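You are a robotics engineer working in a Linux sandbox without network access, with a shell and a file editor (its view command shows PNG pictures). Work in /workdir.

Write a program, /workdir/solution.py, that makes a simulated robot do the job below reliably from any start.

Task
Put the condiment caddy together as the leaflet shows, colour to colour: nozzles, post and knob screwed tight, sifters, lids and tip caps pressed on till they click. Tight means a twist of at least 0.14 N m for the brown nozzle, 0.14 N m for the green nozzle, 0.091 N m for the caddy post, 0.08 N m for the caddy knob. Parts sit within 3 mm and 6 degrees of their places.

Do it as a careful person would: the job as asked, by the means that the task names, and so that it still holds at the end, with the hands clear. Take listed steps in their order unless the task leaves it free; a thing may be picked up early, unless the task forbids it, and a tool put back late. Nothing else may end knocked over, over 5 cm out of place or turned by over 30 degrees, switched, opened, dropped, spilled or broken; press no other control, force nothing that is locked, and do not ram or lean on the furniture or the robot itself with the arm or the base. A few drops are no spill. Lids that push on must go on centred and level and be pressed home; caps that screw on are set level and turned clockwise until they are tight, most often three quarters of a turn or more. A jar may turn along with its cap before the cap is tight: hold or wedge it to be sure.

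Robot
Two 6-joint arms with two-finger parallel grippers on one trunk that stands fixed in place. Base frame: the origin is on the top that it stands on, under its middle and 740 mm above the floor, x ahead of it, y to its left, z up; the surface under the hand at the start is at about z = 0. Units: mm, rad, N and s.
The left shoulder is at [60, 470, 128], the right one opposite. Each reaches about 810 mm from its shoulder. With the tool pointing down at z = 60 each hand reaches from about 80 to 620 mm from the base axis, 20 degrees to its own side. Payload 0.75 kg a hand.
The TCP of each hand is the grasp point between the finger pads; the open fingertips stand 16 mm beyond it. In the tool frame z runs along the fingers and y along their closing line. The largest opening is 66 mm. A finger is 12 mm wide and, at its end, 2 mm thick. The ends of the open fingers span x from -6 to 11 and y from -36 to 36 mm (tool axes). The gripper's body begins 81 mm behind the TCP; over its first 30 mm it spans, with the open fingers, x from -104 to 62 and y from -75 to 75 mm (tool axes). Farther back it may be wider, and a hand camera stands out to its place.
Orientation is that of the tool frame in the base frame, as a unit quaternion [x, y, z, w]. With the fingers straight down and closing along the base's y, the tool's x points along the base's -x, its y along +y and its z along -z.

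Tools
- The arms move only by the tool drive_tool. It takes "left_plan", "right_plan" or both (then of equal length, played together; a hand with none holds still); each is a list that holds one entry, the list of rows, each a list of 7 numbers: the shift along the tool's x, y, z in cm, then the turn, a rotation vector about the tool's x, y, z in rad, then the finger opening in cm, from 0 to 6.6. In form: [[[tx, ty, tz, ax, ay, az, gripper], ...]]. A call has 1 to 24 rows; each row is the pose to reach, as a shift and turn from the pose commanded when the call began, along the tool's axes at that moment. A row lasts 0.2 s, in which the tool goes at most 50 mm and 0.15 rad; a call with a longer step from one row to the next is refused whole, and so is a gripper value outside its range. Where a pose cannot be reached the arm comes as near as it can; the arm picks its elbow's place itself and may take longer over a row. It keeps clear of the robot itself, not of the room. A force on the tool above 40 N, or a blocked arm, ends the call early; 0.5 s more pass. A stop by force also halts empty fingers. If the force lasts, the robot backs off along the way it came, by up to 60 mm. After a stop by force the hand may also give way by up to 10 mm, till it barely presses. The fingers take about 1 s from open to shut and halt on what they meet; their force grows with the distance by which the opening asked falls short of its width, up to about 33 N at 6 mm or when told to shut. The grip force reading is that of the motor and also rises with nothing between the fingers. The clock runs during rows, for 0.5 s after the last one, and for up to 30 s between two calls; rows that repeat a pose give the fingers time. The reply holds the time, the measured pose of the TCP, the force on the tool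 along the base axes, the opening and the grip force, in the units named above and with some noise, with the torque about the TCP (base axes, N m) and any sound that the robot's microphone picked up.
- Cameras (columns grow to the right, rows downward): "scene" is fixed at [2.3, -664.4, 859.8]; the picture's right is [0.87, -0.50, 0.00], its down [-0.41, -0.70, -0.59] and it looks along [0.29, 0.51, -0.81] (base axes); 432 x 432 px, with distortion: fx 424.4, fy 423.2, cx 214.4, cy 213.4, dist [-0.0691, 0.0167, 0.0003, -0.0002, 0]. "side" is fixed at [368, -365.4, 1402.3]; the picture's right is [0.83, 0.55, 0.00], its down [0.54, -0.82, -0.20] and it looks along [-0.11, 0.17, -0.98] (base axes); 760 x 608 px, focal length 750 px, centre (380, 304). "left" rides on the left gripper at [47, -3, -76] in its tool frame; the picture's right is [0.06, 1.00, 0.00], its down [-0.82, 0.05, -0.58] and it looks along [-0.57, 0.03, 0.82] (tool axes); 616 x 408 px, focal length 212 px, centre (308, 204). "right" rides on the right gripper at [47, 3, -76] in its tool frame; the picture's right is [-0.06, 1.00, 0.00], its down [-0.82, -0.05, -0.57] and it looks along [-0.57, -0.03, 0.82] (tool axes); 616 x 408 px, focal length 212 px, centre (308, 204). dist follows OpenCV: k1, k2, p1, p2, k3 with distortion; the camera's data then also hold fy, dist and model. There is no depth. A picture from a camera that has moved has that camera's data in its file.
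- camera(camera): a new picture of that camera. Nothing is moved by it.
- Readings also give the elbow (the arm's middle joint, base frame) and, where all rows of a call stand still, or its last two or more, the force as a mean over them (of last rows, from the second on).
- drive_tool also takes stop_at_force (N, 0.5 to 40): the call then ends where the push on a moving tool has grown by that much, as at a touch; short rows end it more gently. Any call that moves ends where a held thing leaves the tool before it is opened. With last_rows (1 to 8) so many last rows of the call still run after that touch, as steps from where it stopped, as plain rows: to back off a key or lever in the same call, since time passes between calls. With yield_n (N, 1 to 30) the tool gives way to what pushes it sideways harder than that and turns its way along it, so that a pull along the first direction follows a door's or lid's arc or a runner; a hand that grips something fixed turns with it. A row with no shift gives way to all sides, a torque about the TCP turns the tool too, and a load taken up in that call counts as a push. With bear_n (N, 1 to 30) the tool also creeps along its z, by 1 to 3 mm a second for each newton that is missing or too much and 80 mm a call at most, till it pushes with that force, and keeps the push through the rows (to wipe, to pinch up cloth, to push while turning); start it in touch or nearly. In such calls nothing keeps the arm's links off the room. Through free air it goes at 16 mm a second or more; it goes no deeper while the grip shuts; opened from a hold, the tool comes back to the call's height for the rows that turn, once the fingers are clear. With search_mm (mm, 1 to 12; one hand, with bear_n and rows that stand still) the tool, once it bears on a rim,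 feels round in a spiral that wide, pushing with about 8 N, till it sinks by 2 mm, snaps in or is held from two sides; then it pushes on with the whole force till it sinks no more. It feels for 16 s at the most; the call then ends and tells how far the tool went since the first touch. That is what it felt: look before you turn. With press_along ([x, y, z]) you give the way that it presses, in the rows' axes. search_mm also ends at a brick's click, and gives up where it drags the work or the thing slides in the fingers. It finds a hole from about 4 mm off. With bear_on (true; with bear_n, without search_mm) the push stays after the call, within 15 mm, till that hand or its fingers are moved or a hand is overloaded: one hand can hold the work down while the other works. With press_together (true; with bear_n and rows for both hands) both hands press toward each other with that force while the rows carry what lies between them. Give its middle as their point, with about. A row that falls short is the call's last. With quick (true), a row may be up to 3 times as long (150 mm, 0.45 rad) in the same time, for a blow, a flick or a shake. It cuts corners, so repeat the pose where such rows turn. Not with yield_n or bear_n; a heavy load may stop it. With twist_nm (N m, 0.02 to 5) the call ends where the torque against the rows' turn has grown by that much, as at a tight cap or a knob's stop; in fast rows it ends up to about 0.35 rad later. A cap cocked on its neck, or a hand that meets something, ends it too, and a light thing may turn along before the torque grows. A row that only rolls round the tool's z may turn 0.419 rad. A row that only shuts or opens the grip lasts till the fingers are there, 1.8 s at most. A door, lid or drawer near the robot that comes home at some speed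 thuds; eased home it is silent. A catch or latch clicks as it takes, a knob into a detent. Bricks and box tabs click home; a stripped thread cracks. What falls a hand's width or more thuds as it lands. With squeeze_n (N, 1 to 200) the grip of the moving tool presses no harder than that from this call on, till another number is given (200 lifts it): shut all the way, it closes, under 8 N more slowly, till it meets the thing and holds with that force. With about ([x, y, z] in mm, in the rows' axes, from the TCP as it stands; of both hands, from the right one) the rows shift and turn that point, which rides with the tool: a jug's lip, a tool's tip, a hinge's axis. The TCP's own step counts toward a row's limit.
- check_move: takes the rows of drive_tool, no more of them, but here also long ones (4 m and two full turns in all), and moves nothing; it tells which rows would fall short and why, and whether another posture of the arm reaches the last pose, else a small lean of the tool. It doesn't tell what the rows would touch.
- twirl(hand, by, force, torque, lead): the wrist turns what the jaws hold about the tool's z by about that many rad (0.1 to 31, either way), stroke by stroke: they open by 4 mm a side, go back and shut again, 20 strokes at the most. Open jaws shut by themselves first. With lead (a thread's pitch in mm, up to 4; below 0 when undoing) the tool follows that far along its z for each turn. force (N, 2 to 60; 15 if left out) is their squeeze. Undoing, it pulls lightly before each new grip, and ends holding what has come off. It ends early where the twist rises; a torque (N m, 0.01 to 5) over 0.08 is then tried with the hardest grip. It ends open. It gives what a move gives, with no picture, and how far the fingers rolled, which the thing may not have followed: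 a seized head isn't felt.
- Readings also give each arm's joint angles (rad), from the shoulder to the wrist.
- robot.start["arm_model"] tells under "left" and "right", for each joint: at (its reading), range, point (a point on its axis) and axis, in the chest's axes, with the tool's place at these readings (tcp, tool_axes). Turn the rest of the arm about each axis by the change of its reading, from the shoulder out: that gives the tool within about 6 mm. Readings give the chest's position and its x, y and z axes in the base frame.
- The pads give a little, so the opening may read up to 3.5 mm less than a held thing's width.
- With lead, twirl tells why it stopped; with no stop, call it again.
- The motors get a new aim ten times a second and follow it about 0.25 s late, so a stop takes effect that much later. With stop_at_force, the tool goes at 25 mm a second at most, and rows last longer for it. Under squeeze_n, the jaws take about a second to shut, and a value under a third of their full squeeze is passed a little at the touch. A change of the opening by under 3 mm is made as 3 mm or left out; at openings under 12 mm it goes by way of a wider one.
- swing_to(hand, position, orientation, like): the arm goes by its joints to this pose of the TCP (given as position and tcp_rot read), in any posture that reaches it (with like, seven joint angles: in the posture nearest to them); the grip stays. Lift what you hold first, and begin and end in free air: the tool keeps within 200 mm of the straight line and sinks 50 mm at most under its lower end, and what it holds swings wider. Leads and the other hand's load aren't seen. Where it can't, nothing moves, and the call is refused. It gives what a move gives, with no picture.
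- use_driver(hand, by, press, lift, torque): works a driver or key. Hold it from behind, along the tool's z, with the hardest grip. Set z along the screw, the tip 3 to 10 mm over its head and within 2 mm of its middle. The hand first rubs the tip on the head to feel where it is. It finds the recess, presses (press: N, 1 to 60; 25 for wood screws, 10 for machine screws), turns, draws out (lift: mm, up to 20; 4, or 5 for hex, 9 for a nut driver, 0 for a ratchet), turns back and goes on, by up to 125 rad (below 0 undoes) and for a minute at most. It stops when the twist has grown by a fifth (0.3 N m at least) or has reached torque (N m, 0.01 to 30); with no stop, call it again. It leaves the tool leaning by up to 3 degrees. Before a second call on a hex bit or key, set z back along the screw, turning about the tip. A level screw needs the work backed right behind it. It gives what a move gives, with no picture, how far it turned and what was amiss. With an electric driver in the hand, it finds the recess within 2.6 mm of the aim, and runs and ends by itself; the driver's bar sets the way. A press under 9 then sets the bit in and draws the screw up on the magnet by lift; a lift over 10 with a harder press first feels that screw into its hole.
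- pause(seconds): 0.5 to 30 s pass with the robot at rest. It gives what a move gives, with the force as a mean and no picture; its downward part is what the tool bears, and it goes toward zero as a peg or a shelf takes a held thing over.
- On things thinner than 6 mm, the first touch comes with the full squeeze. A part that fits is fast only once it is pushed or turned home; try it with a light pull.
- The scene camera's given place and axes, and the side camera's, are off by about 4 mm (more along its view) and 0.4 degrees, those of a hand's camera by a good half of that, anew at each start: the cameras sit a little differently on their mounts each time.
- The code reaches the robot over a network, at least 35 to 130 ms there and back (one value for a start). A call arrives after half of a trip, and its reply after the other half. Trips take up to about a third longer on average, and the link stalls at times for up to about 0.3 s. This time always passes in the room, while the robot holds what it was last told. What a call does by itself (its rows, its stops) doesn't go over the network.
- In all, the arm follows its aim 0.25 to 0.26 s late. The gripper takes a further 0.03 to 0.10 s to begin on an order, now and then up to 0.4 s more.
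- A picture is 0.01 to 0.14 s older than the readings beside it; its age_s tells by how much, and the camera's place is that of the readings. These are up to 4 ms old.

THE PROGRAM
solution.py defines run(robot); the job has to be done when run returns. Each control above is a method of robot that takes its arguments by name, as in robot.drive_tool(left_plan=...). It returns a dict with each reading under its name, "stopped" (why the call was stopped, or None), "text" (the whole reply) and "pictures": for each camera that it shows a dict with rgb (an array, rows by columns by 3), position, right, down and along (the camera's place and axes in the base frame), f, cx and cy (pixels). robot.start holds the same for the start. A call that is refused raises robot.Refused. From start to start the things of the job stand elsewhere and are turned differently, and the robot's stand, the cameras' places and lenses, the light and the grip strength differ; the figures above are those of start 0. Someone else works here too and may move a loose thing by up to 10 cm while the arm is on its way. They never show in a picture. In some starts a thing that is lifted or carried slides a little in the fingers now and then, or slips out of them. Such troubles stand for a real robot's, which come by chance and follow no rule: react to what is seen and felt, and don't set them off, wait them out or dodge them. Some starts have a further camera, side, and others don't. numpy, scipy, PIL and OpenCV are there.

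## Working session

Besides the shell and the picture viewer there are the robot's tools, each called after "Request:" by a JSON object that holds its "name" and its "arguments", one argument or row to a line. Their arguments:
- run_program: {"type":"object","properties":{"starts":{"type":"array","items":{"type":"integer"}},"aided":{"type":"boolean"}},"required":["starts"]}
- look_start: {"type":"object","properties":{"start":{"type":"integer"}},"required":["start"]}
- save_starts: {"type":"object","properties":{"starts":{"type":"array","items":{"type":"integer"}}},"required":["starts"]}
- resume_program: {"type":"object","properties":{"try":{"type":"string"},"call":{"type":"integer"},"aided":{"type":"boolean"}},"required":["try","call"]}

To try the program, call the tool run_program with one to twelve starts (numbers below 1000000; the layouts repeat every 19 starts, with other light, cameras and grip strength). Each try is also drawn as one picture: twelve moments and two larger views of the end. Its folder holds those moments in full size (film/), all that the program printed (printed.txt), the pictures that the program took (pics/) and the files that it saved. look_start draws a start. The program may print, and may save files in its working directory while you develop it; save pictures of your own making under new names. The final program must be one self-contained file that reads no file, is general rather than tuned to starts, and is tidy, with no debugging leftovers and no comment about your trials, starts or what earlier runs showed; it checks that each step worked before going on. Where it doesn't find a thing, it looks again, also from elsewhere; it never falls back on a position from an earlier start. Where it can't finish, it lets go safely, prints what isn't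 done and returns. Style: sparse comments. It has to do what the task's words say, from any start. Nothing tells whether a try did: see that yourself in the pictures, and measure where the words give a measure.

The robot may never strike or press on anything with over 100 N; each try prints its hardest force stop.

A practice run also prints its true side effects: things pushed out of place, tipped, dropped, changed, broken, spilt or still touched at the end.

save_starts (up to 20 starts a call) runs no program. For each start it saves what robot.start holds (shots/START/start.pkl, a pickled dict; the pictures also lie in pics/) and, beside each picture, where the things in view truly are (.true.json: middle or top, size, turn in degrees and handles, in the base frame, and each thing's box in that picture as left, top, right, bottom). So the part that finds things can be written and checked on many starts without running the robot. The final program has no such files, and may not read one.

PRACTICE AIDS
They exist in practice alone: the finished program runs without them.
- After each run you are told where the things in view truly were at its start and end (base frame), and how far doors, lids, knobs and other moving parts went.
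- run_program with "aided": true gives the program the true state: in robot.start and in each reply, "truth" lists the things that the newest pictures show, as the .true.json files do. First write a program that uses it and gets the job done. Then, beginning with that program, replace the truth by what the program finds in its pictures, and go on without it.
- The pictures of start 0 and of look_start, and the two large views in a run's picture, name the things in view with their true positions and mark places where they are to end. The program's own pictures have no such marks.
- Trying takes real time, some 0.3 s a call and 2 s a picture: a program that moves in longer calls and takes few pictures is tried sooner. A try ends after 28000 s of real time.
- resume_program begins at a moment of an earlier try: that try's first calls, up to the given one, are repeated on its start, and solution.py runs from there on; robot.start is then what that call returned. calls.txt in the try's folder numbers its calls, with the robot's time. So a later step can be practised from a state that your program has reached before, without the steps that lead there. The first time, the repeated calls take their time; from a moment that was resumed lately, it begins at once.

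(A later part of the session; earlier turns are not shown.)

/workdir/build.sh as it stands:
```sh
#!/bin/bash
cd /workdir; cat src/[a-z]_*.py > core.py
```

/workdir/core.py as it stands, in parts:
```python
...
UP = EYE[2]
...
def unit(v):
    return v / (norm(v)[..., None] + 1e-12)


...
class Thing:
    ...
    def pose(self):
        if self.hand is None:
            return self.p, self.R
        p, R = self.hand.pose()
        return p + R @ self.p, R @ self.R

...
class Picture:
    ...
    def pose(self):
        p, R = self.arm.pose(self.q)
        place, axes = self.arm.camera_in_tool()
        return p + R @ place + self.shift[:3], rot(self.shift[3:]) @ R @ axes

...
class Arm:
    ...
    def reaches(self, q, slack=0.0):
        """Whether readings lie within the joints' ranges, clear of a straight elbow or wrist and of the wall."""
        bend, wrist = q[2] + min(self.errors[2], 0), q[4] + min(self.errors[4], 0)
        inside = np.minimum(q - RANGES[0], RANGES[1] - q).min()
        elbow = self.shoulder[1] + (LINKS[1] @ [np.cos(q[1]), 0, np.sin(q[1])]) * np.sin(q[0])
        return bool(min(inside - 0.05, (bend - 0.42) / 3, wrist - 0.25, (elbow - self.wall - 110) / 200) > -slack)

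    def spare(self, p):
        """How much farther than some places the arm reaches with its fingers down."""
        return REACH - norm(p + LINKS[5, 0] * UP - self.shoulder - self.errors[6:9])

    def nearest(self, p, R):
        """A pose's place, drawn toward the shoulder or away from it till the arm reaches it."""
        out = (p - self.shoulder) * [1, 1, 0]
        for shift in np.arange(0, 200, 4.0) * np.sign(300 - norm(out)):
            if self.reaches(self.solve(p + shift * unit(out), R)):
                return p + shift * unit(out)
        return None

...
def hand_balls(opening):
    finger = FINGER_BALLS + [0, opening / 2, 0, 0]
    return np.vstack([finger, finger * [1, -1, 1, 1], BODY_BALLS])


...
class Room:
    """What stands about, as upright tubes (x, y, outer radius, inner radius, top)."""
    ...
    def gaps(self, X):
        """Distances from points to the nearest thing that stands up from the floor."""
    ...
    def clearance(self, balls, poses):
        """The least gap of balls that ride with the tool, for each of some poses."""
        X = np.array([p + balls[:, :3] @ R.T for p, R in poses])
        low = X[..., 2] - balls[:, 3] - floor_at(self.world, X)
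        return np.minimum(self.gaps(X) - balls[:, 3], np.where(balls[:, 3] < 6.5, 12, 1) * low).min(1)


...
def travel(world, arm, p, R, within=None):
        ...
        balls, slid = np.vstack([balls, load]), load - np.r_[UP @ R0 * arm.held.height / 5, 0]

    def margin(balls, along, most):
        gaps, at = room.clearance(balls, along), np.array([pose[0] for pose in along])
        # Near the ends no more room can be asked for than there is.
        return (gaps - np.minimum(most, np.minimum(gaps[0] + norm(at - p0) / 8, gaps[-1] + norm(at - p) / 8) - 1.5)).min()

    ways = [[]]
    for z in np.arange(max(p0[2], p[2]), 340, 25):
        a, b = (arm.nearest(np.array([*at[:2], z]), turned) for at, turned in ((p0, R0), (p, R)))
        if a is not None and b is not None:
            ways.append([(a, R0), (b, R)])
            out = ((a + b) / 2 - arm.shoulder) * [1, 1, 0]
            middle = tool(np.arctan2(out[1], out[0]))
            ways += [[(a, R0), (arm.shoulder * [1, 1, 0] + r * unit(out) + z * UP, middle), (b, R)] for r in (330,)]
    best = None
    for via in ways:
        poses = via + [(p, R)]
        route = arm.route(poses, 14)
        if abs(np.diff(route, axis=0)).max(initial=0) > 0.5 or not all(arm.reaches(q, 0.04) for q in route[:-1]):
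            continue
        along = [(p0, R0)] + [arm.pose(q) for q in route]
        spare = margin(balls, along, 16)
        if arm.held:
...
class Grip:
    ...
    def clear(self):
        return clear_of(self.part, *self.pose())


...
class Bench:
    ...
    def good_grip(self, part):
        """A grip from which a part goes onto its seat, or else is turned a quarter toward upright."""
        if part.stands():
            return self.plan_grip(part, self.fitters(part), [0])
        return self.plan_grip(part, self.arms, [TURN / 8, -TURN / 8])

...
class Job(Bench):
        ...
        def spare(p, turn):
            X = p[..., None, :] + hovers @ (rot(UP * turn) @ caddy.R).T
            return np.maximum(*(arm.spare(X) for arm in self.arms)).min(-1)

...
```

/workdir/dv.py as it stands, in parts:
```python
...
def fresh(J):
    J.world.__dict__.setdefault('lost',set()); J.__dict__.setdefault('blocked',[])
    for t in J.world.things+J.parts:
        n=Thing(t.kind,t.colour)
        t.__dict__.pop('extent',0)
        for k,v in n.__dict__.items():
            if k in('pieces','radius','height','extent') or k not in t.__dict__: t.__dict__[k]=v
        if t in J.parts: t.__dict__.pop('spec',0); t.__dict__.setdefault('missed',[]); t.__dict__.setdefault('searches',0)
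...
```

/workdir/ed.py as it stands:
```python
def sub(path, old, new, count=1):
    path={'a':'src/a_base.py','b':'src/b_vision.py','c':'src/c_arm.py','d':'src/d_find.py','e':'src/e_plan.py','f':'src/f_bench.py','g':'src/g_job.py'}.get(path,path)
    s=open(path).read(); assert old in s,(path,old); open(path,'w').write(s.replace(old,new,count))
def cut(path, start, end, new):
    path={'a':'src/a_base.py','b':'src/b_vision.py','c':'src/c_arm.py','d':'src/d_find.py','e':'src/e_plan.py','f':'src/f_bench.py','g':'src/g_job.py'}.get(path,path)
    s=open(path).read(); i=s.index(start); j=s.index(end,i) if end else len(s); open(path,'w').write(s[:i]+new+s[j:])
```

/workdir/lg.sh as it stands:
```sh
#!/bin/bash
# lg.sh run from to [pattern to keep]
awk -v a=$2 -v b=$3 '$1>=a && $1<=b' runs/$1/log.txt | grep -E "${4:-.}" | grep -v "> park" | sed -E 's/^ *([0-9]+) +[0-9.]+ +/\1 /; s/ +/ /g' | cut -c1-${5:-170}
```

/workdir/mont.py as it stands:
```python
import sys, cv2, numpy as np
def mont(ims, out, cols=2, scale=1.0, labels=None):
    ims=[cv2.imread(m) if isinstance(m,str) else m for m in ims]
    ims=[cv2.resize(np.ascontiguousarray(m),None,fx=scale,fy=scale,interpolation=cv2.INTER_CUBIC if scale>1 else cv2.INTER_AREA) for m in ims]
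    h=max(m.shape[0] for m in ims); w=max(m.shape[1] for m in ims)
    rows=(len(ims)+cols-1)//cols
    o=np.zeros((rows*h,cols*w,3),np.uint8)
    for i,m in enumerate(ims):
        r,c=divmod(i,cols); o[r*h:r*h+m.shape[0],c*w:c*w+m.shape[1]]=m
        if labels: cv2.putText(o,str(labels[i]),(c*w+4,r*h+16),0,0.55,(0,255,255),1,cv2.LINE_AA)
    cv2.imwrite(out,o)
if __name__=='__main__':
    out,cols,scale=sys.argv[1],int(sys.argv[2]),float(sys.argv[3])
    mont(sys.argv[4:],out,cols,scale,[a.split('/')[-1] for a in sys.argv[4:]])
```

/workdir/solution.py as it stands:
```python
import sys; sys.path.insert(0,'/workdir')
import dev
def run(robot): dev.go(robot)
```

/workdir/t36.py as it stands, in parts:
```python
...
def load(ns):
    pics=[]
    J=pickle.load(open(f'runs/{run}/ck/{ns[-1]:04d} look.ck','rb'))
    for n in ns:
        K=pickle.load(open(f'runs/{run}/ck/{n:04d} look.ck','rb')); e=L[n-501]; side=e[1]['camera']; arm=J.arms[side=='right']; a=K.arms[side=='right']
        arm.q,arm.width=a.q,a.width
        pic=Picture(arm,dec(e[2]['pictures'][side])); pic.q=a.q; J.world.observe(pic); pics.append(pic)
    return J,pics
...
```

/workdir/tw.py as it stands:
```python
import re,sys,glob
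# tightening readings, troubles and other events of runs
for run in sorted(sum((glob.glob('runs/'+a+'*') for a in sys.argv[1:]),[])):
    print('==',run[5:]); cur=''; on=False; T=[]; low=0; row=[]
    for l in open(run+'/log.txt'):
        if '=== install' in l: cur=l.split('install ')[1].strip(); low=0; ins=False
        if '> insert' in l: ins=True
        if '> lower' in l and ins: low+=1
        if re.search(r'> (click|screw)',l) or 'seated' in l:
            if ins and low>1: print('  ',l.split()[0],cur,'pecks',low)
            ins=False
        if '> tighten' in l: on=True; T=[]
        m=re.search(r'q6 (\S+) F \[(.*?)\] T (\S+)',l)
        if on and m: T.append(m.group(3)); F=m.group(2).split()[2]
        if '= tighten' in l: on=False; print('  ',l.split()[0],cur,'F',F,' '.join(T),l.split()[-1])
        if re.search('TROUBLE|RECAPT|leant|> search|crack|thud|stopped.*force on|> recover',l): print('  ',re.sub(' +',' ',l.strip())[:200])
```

```bash
cd /workdir; python3 tw.py 040 | grep -vE "(shaker|cruet) pecks 2"; ./lg.sh 040_start1065 684 716 "" 150 | grep -vE "LOOK|in hand" | head -70; ls runs/040_start113/film; python3 - <<'E'
import cv2,glob,numpy as np
ims=[]
for r in sorted(glob.glob('runs/040*')):
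    im=cv2.imread(r+'/film.png'); ims.append(im[600:1000,120:520])
cv2.imwrite('v/a.png',np.vstack([np.hstack(ims[:2]),np.hstack(ims[2:])]))
E
```

```text
== 040_start1007
   24 42.8 > search yellow shaker
   403 482.2 RECAPTURED yellow lid 0.8104493545437865 [365.3 -79.2 77.3] -> [367.3 -79.3 77.8]
   677 green nozzle F 31.4 0.22 0.25 0.32 True
   690 820.5 RECAPTURED caddy None [ 357.6 -138. -0.1] -> [ 358.4 -140.6 -0.1]
   724 866.6 RECAPTURED brown nozzle 0.7909399425689461 [ 403.7 -175.3 114.5] -> [ 402.4 -177.4 114.8]
   742 brown nozzle F 30. 0.2 0.29 0.29 True
   874 1052.3 RECAPTURED caddy 0.47437036273182015 [ 358.1 -137.9 0.1] -> [ 356.1 -141.2 0.1]
   908 post F 8.1 0.17 0.19 0.25 True
   1037 knob F 10.4 0.29 0.29 True
== 040_start1058
   385 yellow lid pecks 3
   394 468.6 RECAPTURED yellow lid 0.8297192005914191 [366.8 -94. 77.6] -> [371.1 -92.6 78. ]
   424 499.9 RECAPTURED red lid 0.8509801816904509 [ 369.8 -211.4 77.4] -> [ 371.9 -212.2 77.7]
   455 532.5 RECAPTURED grey lid 0.7394164391251606 [ 316.7 -182. 77.6] -> [ 319. -182.6 77.9]
   509 594.8 RECAPTURED blue lid 0.7987057949657104 [ 318.2 -124.3 77.5] -> [ 319.6 -122.8 77.8]
   645 green nozzle F 29.4 0.26 0.29 True
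   732 brown nozzle F 26. 0.25 0.27 0.29 True
   941 post F 8.9 0.21 0.18 0.21 True
   1071 knob F 9.7 0.18 0.15 0.21 True
== 040_start1065
   7 8.7 RECAPTURED caddy 0.5895604744006636 [247.8 46.5 0. ] -> [249.1 43.4 0. ]
   160 204.8 RECAPTURED yellow shaker 0.6361925859321634 [257.9 -12.9 16.2] -> [256.3 -13.2 16.2]
   181 226.0 RECAPTURED yellow sifter 0.7392734904698968 [254.6 -12.3 74.2] -> [257. -12.5 74.4]
   213 266.4 RECAPTURED red shaker 0.5109543238782004 [249.4 105.4 16.2] -> [247.7 105.4 16.2]
   215 267.9 RECAPTURED red shaker 0.6185089984548876 [247.7 105.4 16.2] -> [245.9 106.2 16.2]
   235 red sifter pecks 3
   285 341.6 RECAPTURED blue shaker 0.7350271455437054 [307.5 19.2 16.1] -> [305.6 20. 16.1]
   338 yellow lid pecks 2
   346 405.7 RECAPTURED yellow lid 0.6888362015333669 [254.9 -13.3 77.4] -> [256.7 -12.4 77.9]
   425 503.8 RECAPTURED grey lid 0.650367329225123 [300.7 80.5 77.2] -> [302.7 80.3 77.6]
   590 green nozzle F 29.5 0.24 0.32 0.35 True
   654 brown nozzle F 26.2 0.23 0.32 0.24 True
   707 854.1 TROUBLE no clear way for the left arm
   707 854.1 > recover
   710 858.8 TROUBLE no clear way for the left arm
   710 858.8 > recover
   840 post F 8.6 0.2 0.2 True
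   938 knob F 8.9 0.23 0.22 True
== 040_start113
   399 514.3 RECAPTURED yellow lid 0.7950406333606068 [341.6 -74. 77.3] -> [344. -73.6 77.7]
   637 green nozzle pecks 2
   677 green nozzle F 29.2 0.28 0.26 True
   742 brown nozzle F 30.8 0.29 0.33 True
   934 post F 9.1 0.2 0.21 True
   1056 knob F 12. 0.32 0.3 True
684 l 6 [206.1 12.2 204.9] tilt [ 0.3 -0.3] q6 -1.27 F [-0.3 4.6 -2.1] T -0.04 w 27.5 
685 > in_place left green tip cap 
685 = in_place True
685 green tip cap seated; calls 659-685 t 826 off [0.1 0. 0.1]
685 === install brown tip cap
685 > good_grip brown tip cap
685 > grasp Grip(right,brown tip cap,yaw 0.00,lean 0.00,open 31.5)
686 l 13 [319.8 441.6 249.1] tilt [-0.2 0. ] q6 -0.10 F [-3.2 0.6 -1.6] T 0.12 w 27.5 
687 r 8 [ 227.5 -251.9 87. ] tilt [-0.1 -0.1] q6 0.88 F [0.1 0.8 1.1] T 0.01 w 31.2 
689 r 3 [ 229.1 -253.3 47.7] tilt [-0. 0.1] q6 0.88 F [-0.4 0.5 0.2] T -0.01 w 31.2 
691 r 5 [ 228.2 -252.7 24.3] tilt [-0.3 -0.1] q6 0.88 F [0.6 0.5 1.4] T -0.06 w 31.2 
692 r 2 [ 228.1 -252.7 23.4] tilt [-0.2 0.1] q6 0.87 F [0.1 0.4 3.3] T -0.02 w 17.6 
692 = grasp True
692 > lift right brown tip cap
693 r 4 [ 228.9 -251.5 46. ] tilt [0.2 0.2] q6 0.88 F [ 0.1 -0.1 -2.1] T 0.05 w 17.6 
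694 > set_down right
694 > good_grip brown tip cap
694 = good_grip Grip(left,brown tip cap,yaw 0.00,lean 0.00,open 31.5)
695 r 11 [123.2 -76.2 44.8] tilt [-0. 0.2] q6 1.37 F [1.1 0.3 1.4] T 0.04 w 17.6 
697 r 3 [123.2 -75.7 26.7] tilt [-0.1 0.1] q6 1.37 F [0.3 0.8 1. ] T 0.03 w 17.6 
697 > lower right ..
698 r 2 [123.3 -75.1 22.9] tilt [-0.1 -0.1] q6 1.37 F [-1. -3.6 0.4] T -0.01 w 17.6 
699 r 2 [123.3 -75.3 21. ] tilt [-0. -0.] q6 1.38 F [0.1 0.9 2.1] T 0.02 w 17.6 
700 r 2 [123.5 -75.3 19.4] tilt [-0. -0.1] q6 1.38 F [-0.3 -2.2 5.5] T 0.03 w 17.6 
701 r 2 [123.5 -75.2 19.4] tilt [-0. -0.1] q6 1.38 F [ 0. -2. 11.1] T 0.04 w 17.6 
701 = lower -0.05
702 r 2 [123.7 -75.1 19.4] tilt [ 0.1 -0.1] q6 1.38 F [-0.4 0.3 -0.7] T 0.03 w 17.6 
703 r 2 [123.9 -75. 19.5] tilt [ 0.1 -0. ] q6 1.38 F [ 0.3 0.5 -0.4] T 0.01 w 27.5 
703 > withdraw right brown tip cap
703 > lower right [-3]
704 r 2 [123.5 -74.5 16.9] tilt [-0.1 0.1] q6 1.38 F [ 0.6 -0.7 6.5] T -0.02 w 27.5 
704 = lower -2.59
705 r 6 [124.2 -73.7 74.7] tilt [0.1 0.1] q6 1.38 F [ 0.3 0. -1.9] T -0.02 w 27.5 
706 > good_grip brown tip cap
706 = good_grip Grip(left,brown tip cap,yaw 0.00,lean 0.00,open 31.5)
706 > grasp Grip(left,brown tip cap,yaw 0.00,lean 0.00,open 31.5)
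707 r 13 [ 320.8 -440.9 249.7] tilt [-0.3 -0.1] q6 0.08 F [-2.2 1. -2.1] T 0.0 w 27.5 
707 TROUBLE no clear way for the left arm
707 > recover
708 l 2 [321.1 442.3 250.5] tilt [-0.1 0.1] q6 -0.09 F [0.9 0.7 0.6] T -0.05 w 31.5 
709 l 2 [321. 442.4 249.6] tilt [-0. 0.1] q6 -0.09 F [2.1 0.3 1.2] T 0.0 w 41.6 
710 l 7 [321.7 442.1 308.4] tilt [-0. 0.1] q6 -0.09 F [-2.1 -0.2 -2.5] T -0.03 w 41.6 
710 === install brown tip cap
710 > good_grip brown tip cap
710 = good_grip Grip(left,brown tip cap,yaw 0.00,lean 0.00,open 31.5)
710 > grasp Grip(left,brown tip cap,yaw 0.00,lean 0.00,open 31.5)
710 TROUBLE no clear way for the left arm
710 > recover
711 l 2 [321.8 442.1 308.4] tilt [-0. 0.1] q6 -0.09 F [0.6 0.7 2. ] T -0.02 w 31.5 
712 l 2 [321.8 442. 308.4] tilt [-0. 0.1] q6 -0.09 F [0.6 0. 0.7] T 0.0 w 41.6 
713 l 7 [322.4 442. 368.3] tilt [0.1 0.1] q6 -0.09 F [-2.9 -0.2 -3.2] T 0.02 w 41.6 
713 === install brown tip cap
713 > good_grip brown tip cap
713 = good_grip Grip(left,brown tip cap,yaw 0.00,lean 0.00,open 31.5)
713 > grasp Grip(left,brown tip cap,yaw 0.00,lean 0.00,open 31.5)
714 l 18 [120.9 -75.1 84.3] tilt [-0.1 -0.1] q6 -1.46 F [-0.9 6.6 -0.8] T -0.03 w 31.5 
716 l 3 [122.9 -75.6 44.8] tilt [-0.1 0.2] q6 -1.46 F [-0.9 -0.8 1. ] T -0.04 w 31.5 
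00_0s.png
01_60s.png
02_94s.png
03_154s.png
04_244s.png
05_336s.png
06_511s.png
07_664s.png
08_822s.png
09_1013s.png
10_1190s.png
11_1414s.png
```

```bash
cd /workdir; cat > endv.py <<'E'
import cv2,glob,numpy as np,sys
ims=[]
for r in sorted(sum((glob.glob('runs/'+a+'*') for a in sys.argv[1:]),[])):
    im=cv2.imread(sorted(glob.glob(r+'/film/*'))[-1]); h,w=im.shape[:2]
    hsv=cv2.cvtColor(im,cv2.COLOR_BGR2HSV); g=((hsv[...,0]>38)&(hsv[...,0]<85)&(hsv[...,1]>90)&(hsv[...,2]>50)).astype(np.float32)
    g=cv2.GaussianBlur(g,(0,0),5); y,x=np.unravel_index(g.argmax(),g.shape)
    c=cv2.resize(cv2.getRectSubPix(im,(110,110),(float(x+8),float(y+10))),None,fx=3,fy=3,interpolation=cv2.INTER_CUBIC); cv2.putText(c,r[5:],(3,14),0,.5,(255,255,255)); ims.append(c)
while len(ims)%4: ims.append(0*ims[0])
cv2.imwrite('v/a.png',np.vstack([np.hstack(ims[i:i+4]) for i in range(0,len(ims),4)]))
E
python3 endv.py 040 034_start10
cat > t59.py <<'E'
from dv import *
J=pickle.load(open(glob.glob('runs/040_start1065/ck/0710 install*')[0],'rb')); fresh(J)
arm=J.arms[0]; part=[t for t in J.parts if t.name=='brown tip cap'][0]; g=J.good_grip(part); p,R=g.pose(); above=p+(g.clear()+40)*UP
print(arm.pose()[0],above,arm.spare(above)); above=arm.nearest(above,R); print(above)
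room=Room(J.world); balls=hand_balls(31.5); p0,R0=arm.pose()
for z in np.arange(110,370,25):
    b=arm.nearest(np.array([*above[:2],z]),R)
    if b is None: print(z,None); continue
    route=arm.route([(b,R),(above,R)],14); al=[arm.pose(q) for q in route]; gaps=room.clearance(balls,al)
    print(z,b,gaps.min().round(1),al[gaps.argmin()][0],all(arm.reaches(q,.04) for q in route))
print(room.tubes[room.tubes[:,4]>140].round())
E
python3 t59.py
```

```text
[321.72 442.07 308.35] [123.49 -74.61  82.52] 31.29244050960631
[123.49 -74.61  82.52]
110 [123.49 -74.61 110.  ] 9.6 [184.85  85.31 171.39] True
135 [123.49 -74.61 135.  ] 18.6 [137.65 -37.71 147.38] True
160 [123.49 -74.61 160.  ] 18.6 [138.   -36.81 170.85] True
185 [123.49 -74.61 185.  ] 18.6 [138.   -36.81 194.03] True
210 [122.1  -62.69 210.  ] 13.4 [132.08 -37.46 214.92] True
235 [120.25 -46.8  235.  ] 6.0 [125.42 -34.27 236.88] True
260 [118.4  -30.91 260.  ] -1.8 [118.4  -30.91 260.  ] True
285 [116.55 -15.02 285.  ] -8.7 [116.55 -15.02 285.  ] True
310 [114.23   4.85 310.  ] -12.6 [114.23   4.85 310.  ] True
335 [111.45  28.69 335.  ] -12.6 [113.86   8.03 284.5 ] True
360 [107.74  60.47 360.  ] -12.6 [113.91   7.61 251.42] True
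[[   0.    0.   60.  -99.  900.]
 [  60. -470.   60. -999.  190.]
 [  60.  470.   60. -999.  190.]
 [ 203.   12.    6. -999.  150.]
 [ 203.   12.    3. -999.  150.]
 [ 199.   73.    6. -999.  150.]
 [ 199.   73.    3. -999.  150.]
 [ 203.   12.    9. -999.  151.]
 [ 203.   12.    9. -999.  155.]
 [ 203.   12.    8. -999.  155.]
 [ 373. -111.    8. -999.  159.]
 [ 373. -111.    8. -999.  159.]
 [ 373. -111.    3. -999.  170.]
 [ 373. -111.    3. -999.  171.]]
```

View /workdir/v/a.png

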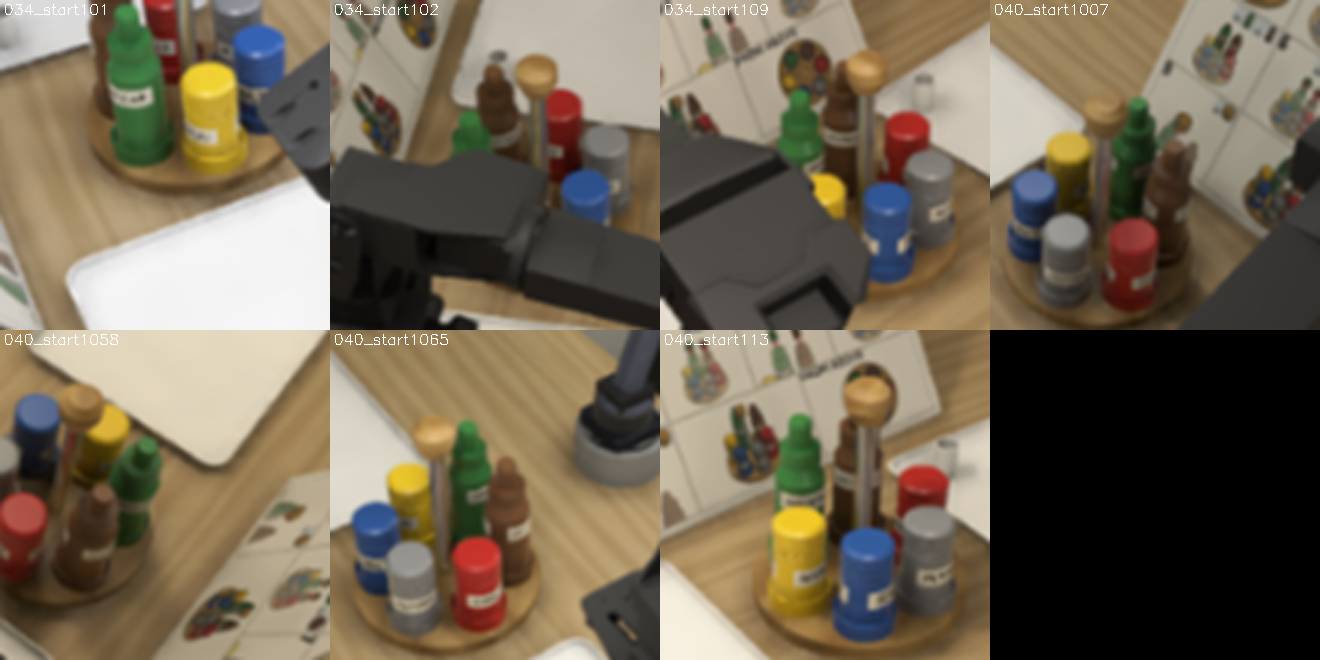

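```bash
cd /workdir; python3 - <<'E'
from ed import *
sub('e',"""    for z in np.arange(max(p0[2], p[2]), 340, 25):
        a, b = (arm.nearest(np.array([*at[:2], z]), turned) for at, turned in ((p0, R0), (p, R)))
""","""    low, high = sorted((p0[2], p[2]))
    for z in np.r_[np.arange(high, 340, 25), np.arange(high - 25, low, -25)]:
        a, b = (arm.nearest(np.array([*at[:2], max(z, at[2])]), turned) for at, turned in ((p0, R0), (p, R)))
""")
sub('e',"""            ways += [[(a, R0), (arm.shoulder * [1, 1, 0] + r * unit(out) + z * UP, middle), (b, R)] for r in (330,)]
""","""            ways.append([(a, R0), (arm.shoulder * [1, 1, 0] + 330 * unit(out) + z * UP, middle), (b, R)])
""")
E
./build.sh; python3 mont.py v/a.png 3 0.6 shots/1065/pics/000_side.png shots/1001/pics/000_side.png shots/1002/pics/000_side.png 2>&1 | tail -1; ls shots/1065/pics/*.png
```

```text
shots/1065/pics/000_left.png
shots/1065/pics/000_right.png
shots/1065/pics/000_scene.png
shots/1065/pics/000_side.png
```

View /workdir/v/a.png

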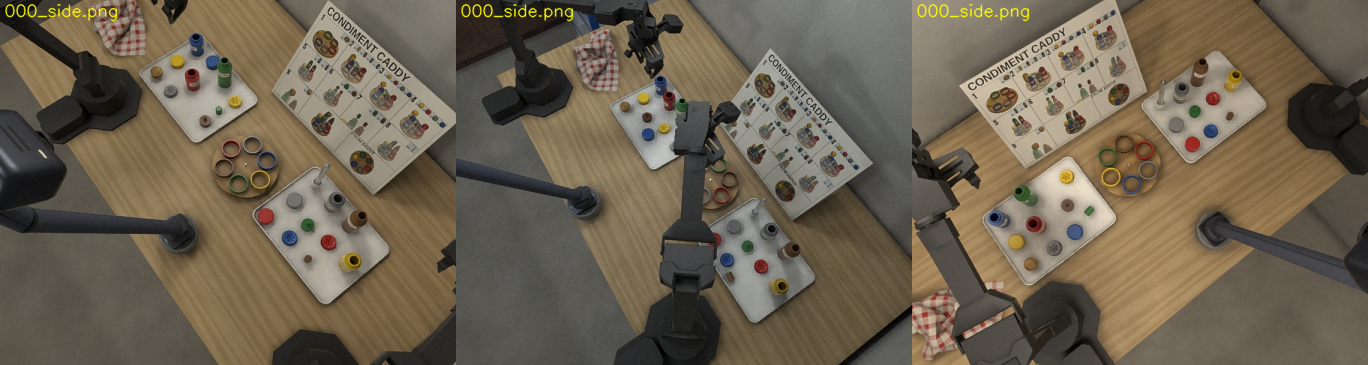

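```bash
cd /workdir; cp core.py solution.py; cp core.py clean_v1.py; grep -nE "open\(|import |pickle|DBG" solution.py; wc solution.py
```

```text
6:from collections import namedtuple
7:from contextlib import suppress
8:from copy import copy
9:from functools import partial
10:from itertools import product
12:import cv2
13:import numpy as np
14:from scipy.spatial.transform import Rotation
 2044 12764 95462 solution.py
```

Request:
{"name": "run_program", "arguments": {
  "starts": [98,105,107,110],
  "aided": false
}}

```text
start 98: the program ran to its end; ended at 1276 s after 996 calls; force stops 0; side effects: none; picture: runs/041_start98/film.png
truly, at the start (base frame, mm): condiment caddy middle [338.0, -138.0, 16.0], turned -95.0 degrees; blue salt shaker middle [424.0, 240.0, 38.0], turned -102.0 degrees; grey pepper shaker middle [424.0, -380.0, 38.0], turned -78.0 degrees; brown soy sauce cruet middle [424.0, -450.0, 59.0], turned -114.0 degrees; red chilli shaker middle [375.0, 171.0, 38.0], turned 91.0 degrees; yellow garlic shaker middle [350.0, -520.0, 38.0], turned -78.0 degrees; green vinegar cruet middle [424.0, 100.0, 59.0], turned -66.0 degrees; blue sifter middle [276.0, -380.0, 11.0], turned 90.0 degrees; blue shaker lid middle [331.0, 90.0, 14.0], turned 18.0 degrees; grey sifter middle [276.0, 170.0, 11.0], turned 90.0 degrees; grey shaker lid middle [376.0, -295.0, 14.0], turned 162.0 degrees; brown nozzle middle [254.0, 30.0, 22.0], turned -169.0 degrees; brown tip cap middle [276.0, -450.0, 17.0], turned 90.0 degrees; red sifter middle [350.0, -450.0, 11.0], turned 90.0 degrees; red shaker lid middle [259.0, -295.0, 14.0], turned -25.0 degrees; yellow sifter middle [401.0, 18.0, 11.0], turned -53.0 degrees
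truly, at the end (base frame, mm): condiment caddy middle [337.0, -141.0, 16.0], turned -96.0 degrees; blue salt shaker middle [288.0, -106.0, 50.0], turned -58.0 degrees; grey pepper shaker middle [281.0, -166.0, 50.0], turned -19.0 degrees; brown soy sauce cruet middle [386.0, -176.0, 71.0], turned -134.0 degrees; red chilli shaker middle [331.0, -200.0, 50.0], turned 95.0 degrees; yellow garlic shaker middle [343.0, -82.0, 50.0], turned -79.0 degrees; green vinegar cruet middle [392.0, -117.0, 71.0], turned -149.0 degrees; blue sifter middle [288.0, -106.0, 81.0], turned 89.0 degrees; blue shaker lid middle [288.0, -106.0, 87.0], turned 77.0 degrees; grey sifter middle [281.0, -166.0, 81.0], turned 90.0 degrees; grey shaker lid middle [281.0, -166.0, 87.0], turned 41.0 degrees; brown nozzle middle [386.0, -176.0, 132.0], turned -49.0 degrees; brown tip cap middle [386.0, -176.0, 142.0], turned 89.0 degrees; red sifter middle [331.0, -200.0, 81.0], turned 105.0 degrees; red shaker lid middle [331.0, -200.0, 87.0], turned -159.0 degrees; yellow sifter middle [343.0, -82.0, 81.0], turned 6.0 degrees
Setback: the fingers did not close on the red lid.
The caddy is put together.

start 105: the program ran to its end; ended at 1372 s after 1096 calls; force stops 0; side effects: none; picture: runs/041_start105/film.png
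truly, at the start (base frame, mm): condiment caddy middle [292.0, 7.0, 16.0], turned -82.0 degrees; blue salt shaker middle [424.0, 390.0, 38.0], turned -102.0 degrees; grey pepper shaker middle [421.0, -217.0, 38.0], turned 0.0 degrees; brown soy sauce cruet middle [424.0, -300.0, 59.0], turned -114.0 degrees; red chilli shaker middle [396.0, 320.0, 38.0], turned -3.0 degrees; yellow garlic shaker middle [350.0, -370.0, 38.0], turned -78.0 degrees; green vinegar cruet middle [420.0, 185.0, 59.0], turned 136.0 degrees; blue sifter middle [276.0, -230.0, 11.0], turned 90.0 degrees; blue shaker lid middle [276.0, 250.0, 14.0], turned 90.0 degrees; grey sifter middle [276.0, 320.0, 11.0], turned 90.0 degrees; grey shaker lid middle [362.0, -151.0, 14.0], turned 24.0 degrees; brown nozzle middle [297.0, 167.0, 22.0], turned 103.0 degrees; brown tip cap middle [281.0, -284.0, 13.0], turned -82.0 degrees; red sifter middle [350.0, -300.0, 11.0], turned 90.0 degrees; red shaker lid middle [276.0, -160.0, 14.0], turned 90.0 degrees; yellow sifter middle [350.0, 250.0, 11.0], turned 90.0 degrees
truly, at the end (base frame, mm): condiment caddy middle [291.0, 9.0, 16.0], turned -86.0 degrees; blue salt shaker middle [237.0, 37.0, 50.0], turned -48.0 degrees; grey pepper shaker middle [241.0, -25.0, 50.0], turned 57.0 degrees; brown soy sauce cruet middle [344.0, -18.0, 71.0], turned -117.0 degrees; red chilli shaker middle [296.0, -51.0, 50.0], turned -7.0 degrees; yellow garlic shaker middle [287.0, 69.0, 50.0], turned -82.0 degrees; green vinegar cruet middle [341.0, 42.0, 71.0], turned 50.0 degrees; blue sifter middle [237.0, 37.0, 81.0], turned 115.0 degrees; blue shaker lid middle [237.0, 37.0, 87.0], turned 131.0 degrees; grey sifter middle [241.0, -25.0, 81.0], turned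 87.0 degrees; grey shaker lid middle [241.0, -25.0, 87.0], turned 65.0 degrees; brown nozzle middle [344.0, -18.0, 132.0], turned -20.0 degrees; brown tip cap middle [344.0, -18.0, 142.0], turned -79.0 degrees; red sifter middle [296.0, -51.0, 81.0], turned 70.0 degrees; red shaker lid middle [296.0, -51.0, 87.0], turned 116.0 degrees; yellow sifter middle [287.0, 69.0, 81.0], turned 86.0 degrees
Setback: there is no room to set the brown nozzle down.
The caddy is put together.

start 107: the program ran to its end; ended at 1292 s after 1021 calls; force stops 0; side effects: none; picture: runs/041_start107/film.png
truly, at the start (base frame, mm): condiment caddy middle [341.0, -147.0, 16.0], turned -91.0 degrees; blue salt shaker middle [424.0, 240.0, 38.0], turned -102.0 degrees; grey pepper shaker middle [424.0, -380.0, 38.0], turned -78.0 degrees; brown soy sauce cruet middle [424.0, -450.0, 59.0], turned -114.0 degrees; red chilli shaker middle [386.0, 167.0, 38.0], turned -171.0 degrees; yellow garlic shaker middle [350.0, -520.0, 38.0], turned -78.0 degrees; green vinegar cruet middle [424.0, 100.0, 59.0], turned -66.0 degrees; blue sifter middle [279.0, -415.0, 11.0], turned -28.0 degrees; blue shaker lid middle [269.0, 83.0, 14.0], turned 179.0 degrees; grey sifter middle [295.0, 171.0, 11.0], turned -20.0 degrees; grey shaker lid middle [350.0, -310.0, 14.0], turned 90.0 degrees; brown nozzle middle [290.0, 28.0, 22.0], turned 104.0 degrees; brown tip cap middle [428.0, -279.0, 13.0], turned -178.0 degrees; red sifter middle [350.0, -450.0, 11.0], turned 90.0 degrees; red shaker lid middle [276.0, -310.0, 14.0], turned 90.0 degrees; yellow sifter middle [350.0, 100.0, 11.0], turned 90.0 degrees
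truly, at the end (base frame, mm): condiment caddy middle [340.0, -148.0, 16.0], turned -91.0 degrees; blue salt shaker middle [289.0, -117.0, 50.0], turned -64.0 degrees; grey pepper shaker middle [288.0, -176.0, 50.0], turned -19.0 degrees; brown soy sauce cruet middle [392.0, -180.0, 71.0], turned -141.0 degrees; red chilli shaker middle [339.0, -208.0, 50.0], turned -141.0 degrees; yellow garlic shaker middle [341.0, -87.0, 50.0], turned -78.0 degrees; green vinegar cruet middle [393.0, -120.0, 71.0], turned -151.0 degrees; blue sifter middle [289.0, -117.0, 81.0], turned -28.0 degrees; blue shaker lid middle [289.0, -117.0, 87.0], turned -107.0 degrees; grey sifter middle [288.0, -176.0, 81.0], turned -21.0 degrees; grey shaker lid middle [288.0, -176.0, 87.0], turned 134.0 degrees; brown nozzle middle [392.0, -180.0, 132.0], turned 52.0 degrees; brown tip cap middle [428.0, -279.0, 14.0], turned 80.0 degrees; red sifter middle [339.0, -208.0, 81.0], turned 105.0 degrees; red shaker lid middle [339.0, -208.0, 87.0], turned 119.0 degrees; yellow sifter middle [341.0, -87.0, 81.0], turned 104.0 degrees
Setback: no hand can get at the brown tip cap.
Setback: no hand can get at the brown tip cap.
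Setback: no hand can get at the brown tip cap.
Setback: no hand can get at the brown tip cap.
Setback: no hand can get at the brown tip cap.
Not done: brown tip cap.

start 110: the program ran to its end; ended at 1379 s after 1084 calls; force stops 0; side effects: none; picture: runs/041_start110/film.png
truly, at the start (base frame, mm): condiment caddy middle [321.0, -143.0, 16.0], turned 87.0 degrees; blue salt shaker middle [424.0, 240.0, 38.0], turned -102.0 degrees; grey pepper shaker middle [424.0, -380.0, 38.0], turned -78.0 degrees; brown soy sauce cruet middle [424.0, -450.0, 59.0], turned -114.0 degrees; red chilli shaker middle [432.0, 172.0, 38.0], turned 168.0 degrees; yellow garlic shaker middle [350.0, -520.0, 38.0], turned -78.0 degrees; green vinegar cruet middle [360.0, 160.0, 59.0], turned -39.0 degrees; blue sifter middle [276.0, -380.0, 11.0], turned 90.0 degrees; blue shaker lid middle [276.0, 100.0, 14.0], turned 90.0 degrees; grey sifter middle [345.0, 88.0, 11.0], turned -107.0 degrees; grey shaker lid middle [350.0, -310.0, 14.0], turned 90.0 degrees; brown nozzle middle [279.0, 9.0, 22.0], turned -32.0 degrees; brown tip cap middle [267.0, -447.0, 14.0], turned -26.0 degrees; red sifter middle [350.0, -450.0, 11.0], turned 90.0 degrees; red shaker lid middle [276.0, -310.0, 14.0], turned 90.0 degrees; yellow sifter middle [430.0, 17.0, 11.0], turned -145.0 degrees
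truly, at the end (base frame, mm): condiment caddy middle [320.0, -148.0, 16.0], turned 85.0 degrees; blue salt shaker middle [369.0, -184.0, 50.0], turned -60.0 degrees; grey pepper shaker middle [374.0, -124.0, 50.0], turned -20.0 degrees; brown soy sauce cruet middle [272.0, -114.0, 71.0], turned -142.0 degrees; red chilli shaker middle [325.0, -90.0, 50.0], turned 121.0 degrees; yellow garlic shaker middle [314.0, -209.0, 50.0], turned -81.0 degrees; green vinegar cruet middle [265.0, -174.0, 71.0], turned -122.0 degrees; blue sifter middle [369.0, -184.0, 81.0], turned 87.0 degrees; blue shaker lid middle [369.0, -184.0, 87.0], turned 133.0 degrees; grey sifter middle [374.0, -124.0, 81.0], turned -154.0 degrees; grey shaker lid middle [374.0, -124.0, 87.0], turned 133.0 degrees; brown nozzle middle [272.0, -114.0, 132.0], turned -173.0 degrees; brown tip cap middle [272.0, -114.0, 142.0], turned 2.0 degrees; red sifter middle [325.0, -90.0, 81.0], turned 57.0 degrees; red shaker lid middle [325.0, -90.0, 87.0], turned 118.0 degrees; yellow sifter middle [314.0, -209.0, 81.0], turned -87.0 degrees
The caddy is put together.
```

```bash
cd /workdir && ls && wc -l src/*.py && ls runs | tail -30
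```

```text
G.pkl
P0.pkl
P1.pkl
T0.pkl
__pycache__
build.sh
c1.pkl
c2.pkl
c3.pkl
clean_v1.py
col.pkl
common.py
core.py
core_old.py
crop.py
dev.py
dev0.py
devsol.py
dj.py
drop.py
dv.py
ed.py
endv.py
ex.py
exp008.py
geo.py
holes.pkl
kin.py
lg.sh
mont.py
moved.py
moves.pkl
n.pkl
o.pkl
pics
runs
shots
solution.py
src
src_v1
src_v2
src_v3
src_v4
start0
surv.py
t1.py
t10.py
t11.py
t12.py
t13.py
t14.py
t15.py
t16.py
t17.py
t18.py
t19.py
t2.py
t20.py
t21.py
t22.py
t23.py
t24.py
t25.py
t26.py
t27.py
t28.py
t29.py
t3.py
t30.py
t31.py
t32.py
t33.py
t34.py
t35.py
t36.py
t37.py
t38.py
t39.py
t4.py
t40.py
t41.py
t42.py
t43.py
t44.py
t45.py
t46.py
t47.py
t48.py
t49.py
t5.py
t50.py
t51.py
t52.py
t53.py
t54.py
t55.py
t56.py
t57.py
t58.py
t59.py
t6.py
t7.py
t8.py
t9.py
tw.py
v
  300 src/a_base.py
  335 src/b_vision.py
  206 src/c_arm.py
  253 src/d_find.py
  115 src/e_plan.py
  446 src/f_bench.py
  389 src/g_job.py
 2044 total
032_start32
032_start33
033_start32
033_start33
033_start48
033_start67
034_start101
034_start102
034_start109
034_start113
039_start1005
039_start1007
039_start1021
039_start1024
039_start1027
039_start1031
039_start1058
039_start1062
039_start1065
039_start1070
039_start1076
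039_start113
040_start1007
040_start1058
040_start1065
040_start113
041_start105
041_start107
041_start110
041_start98
```

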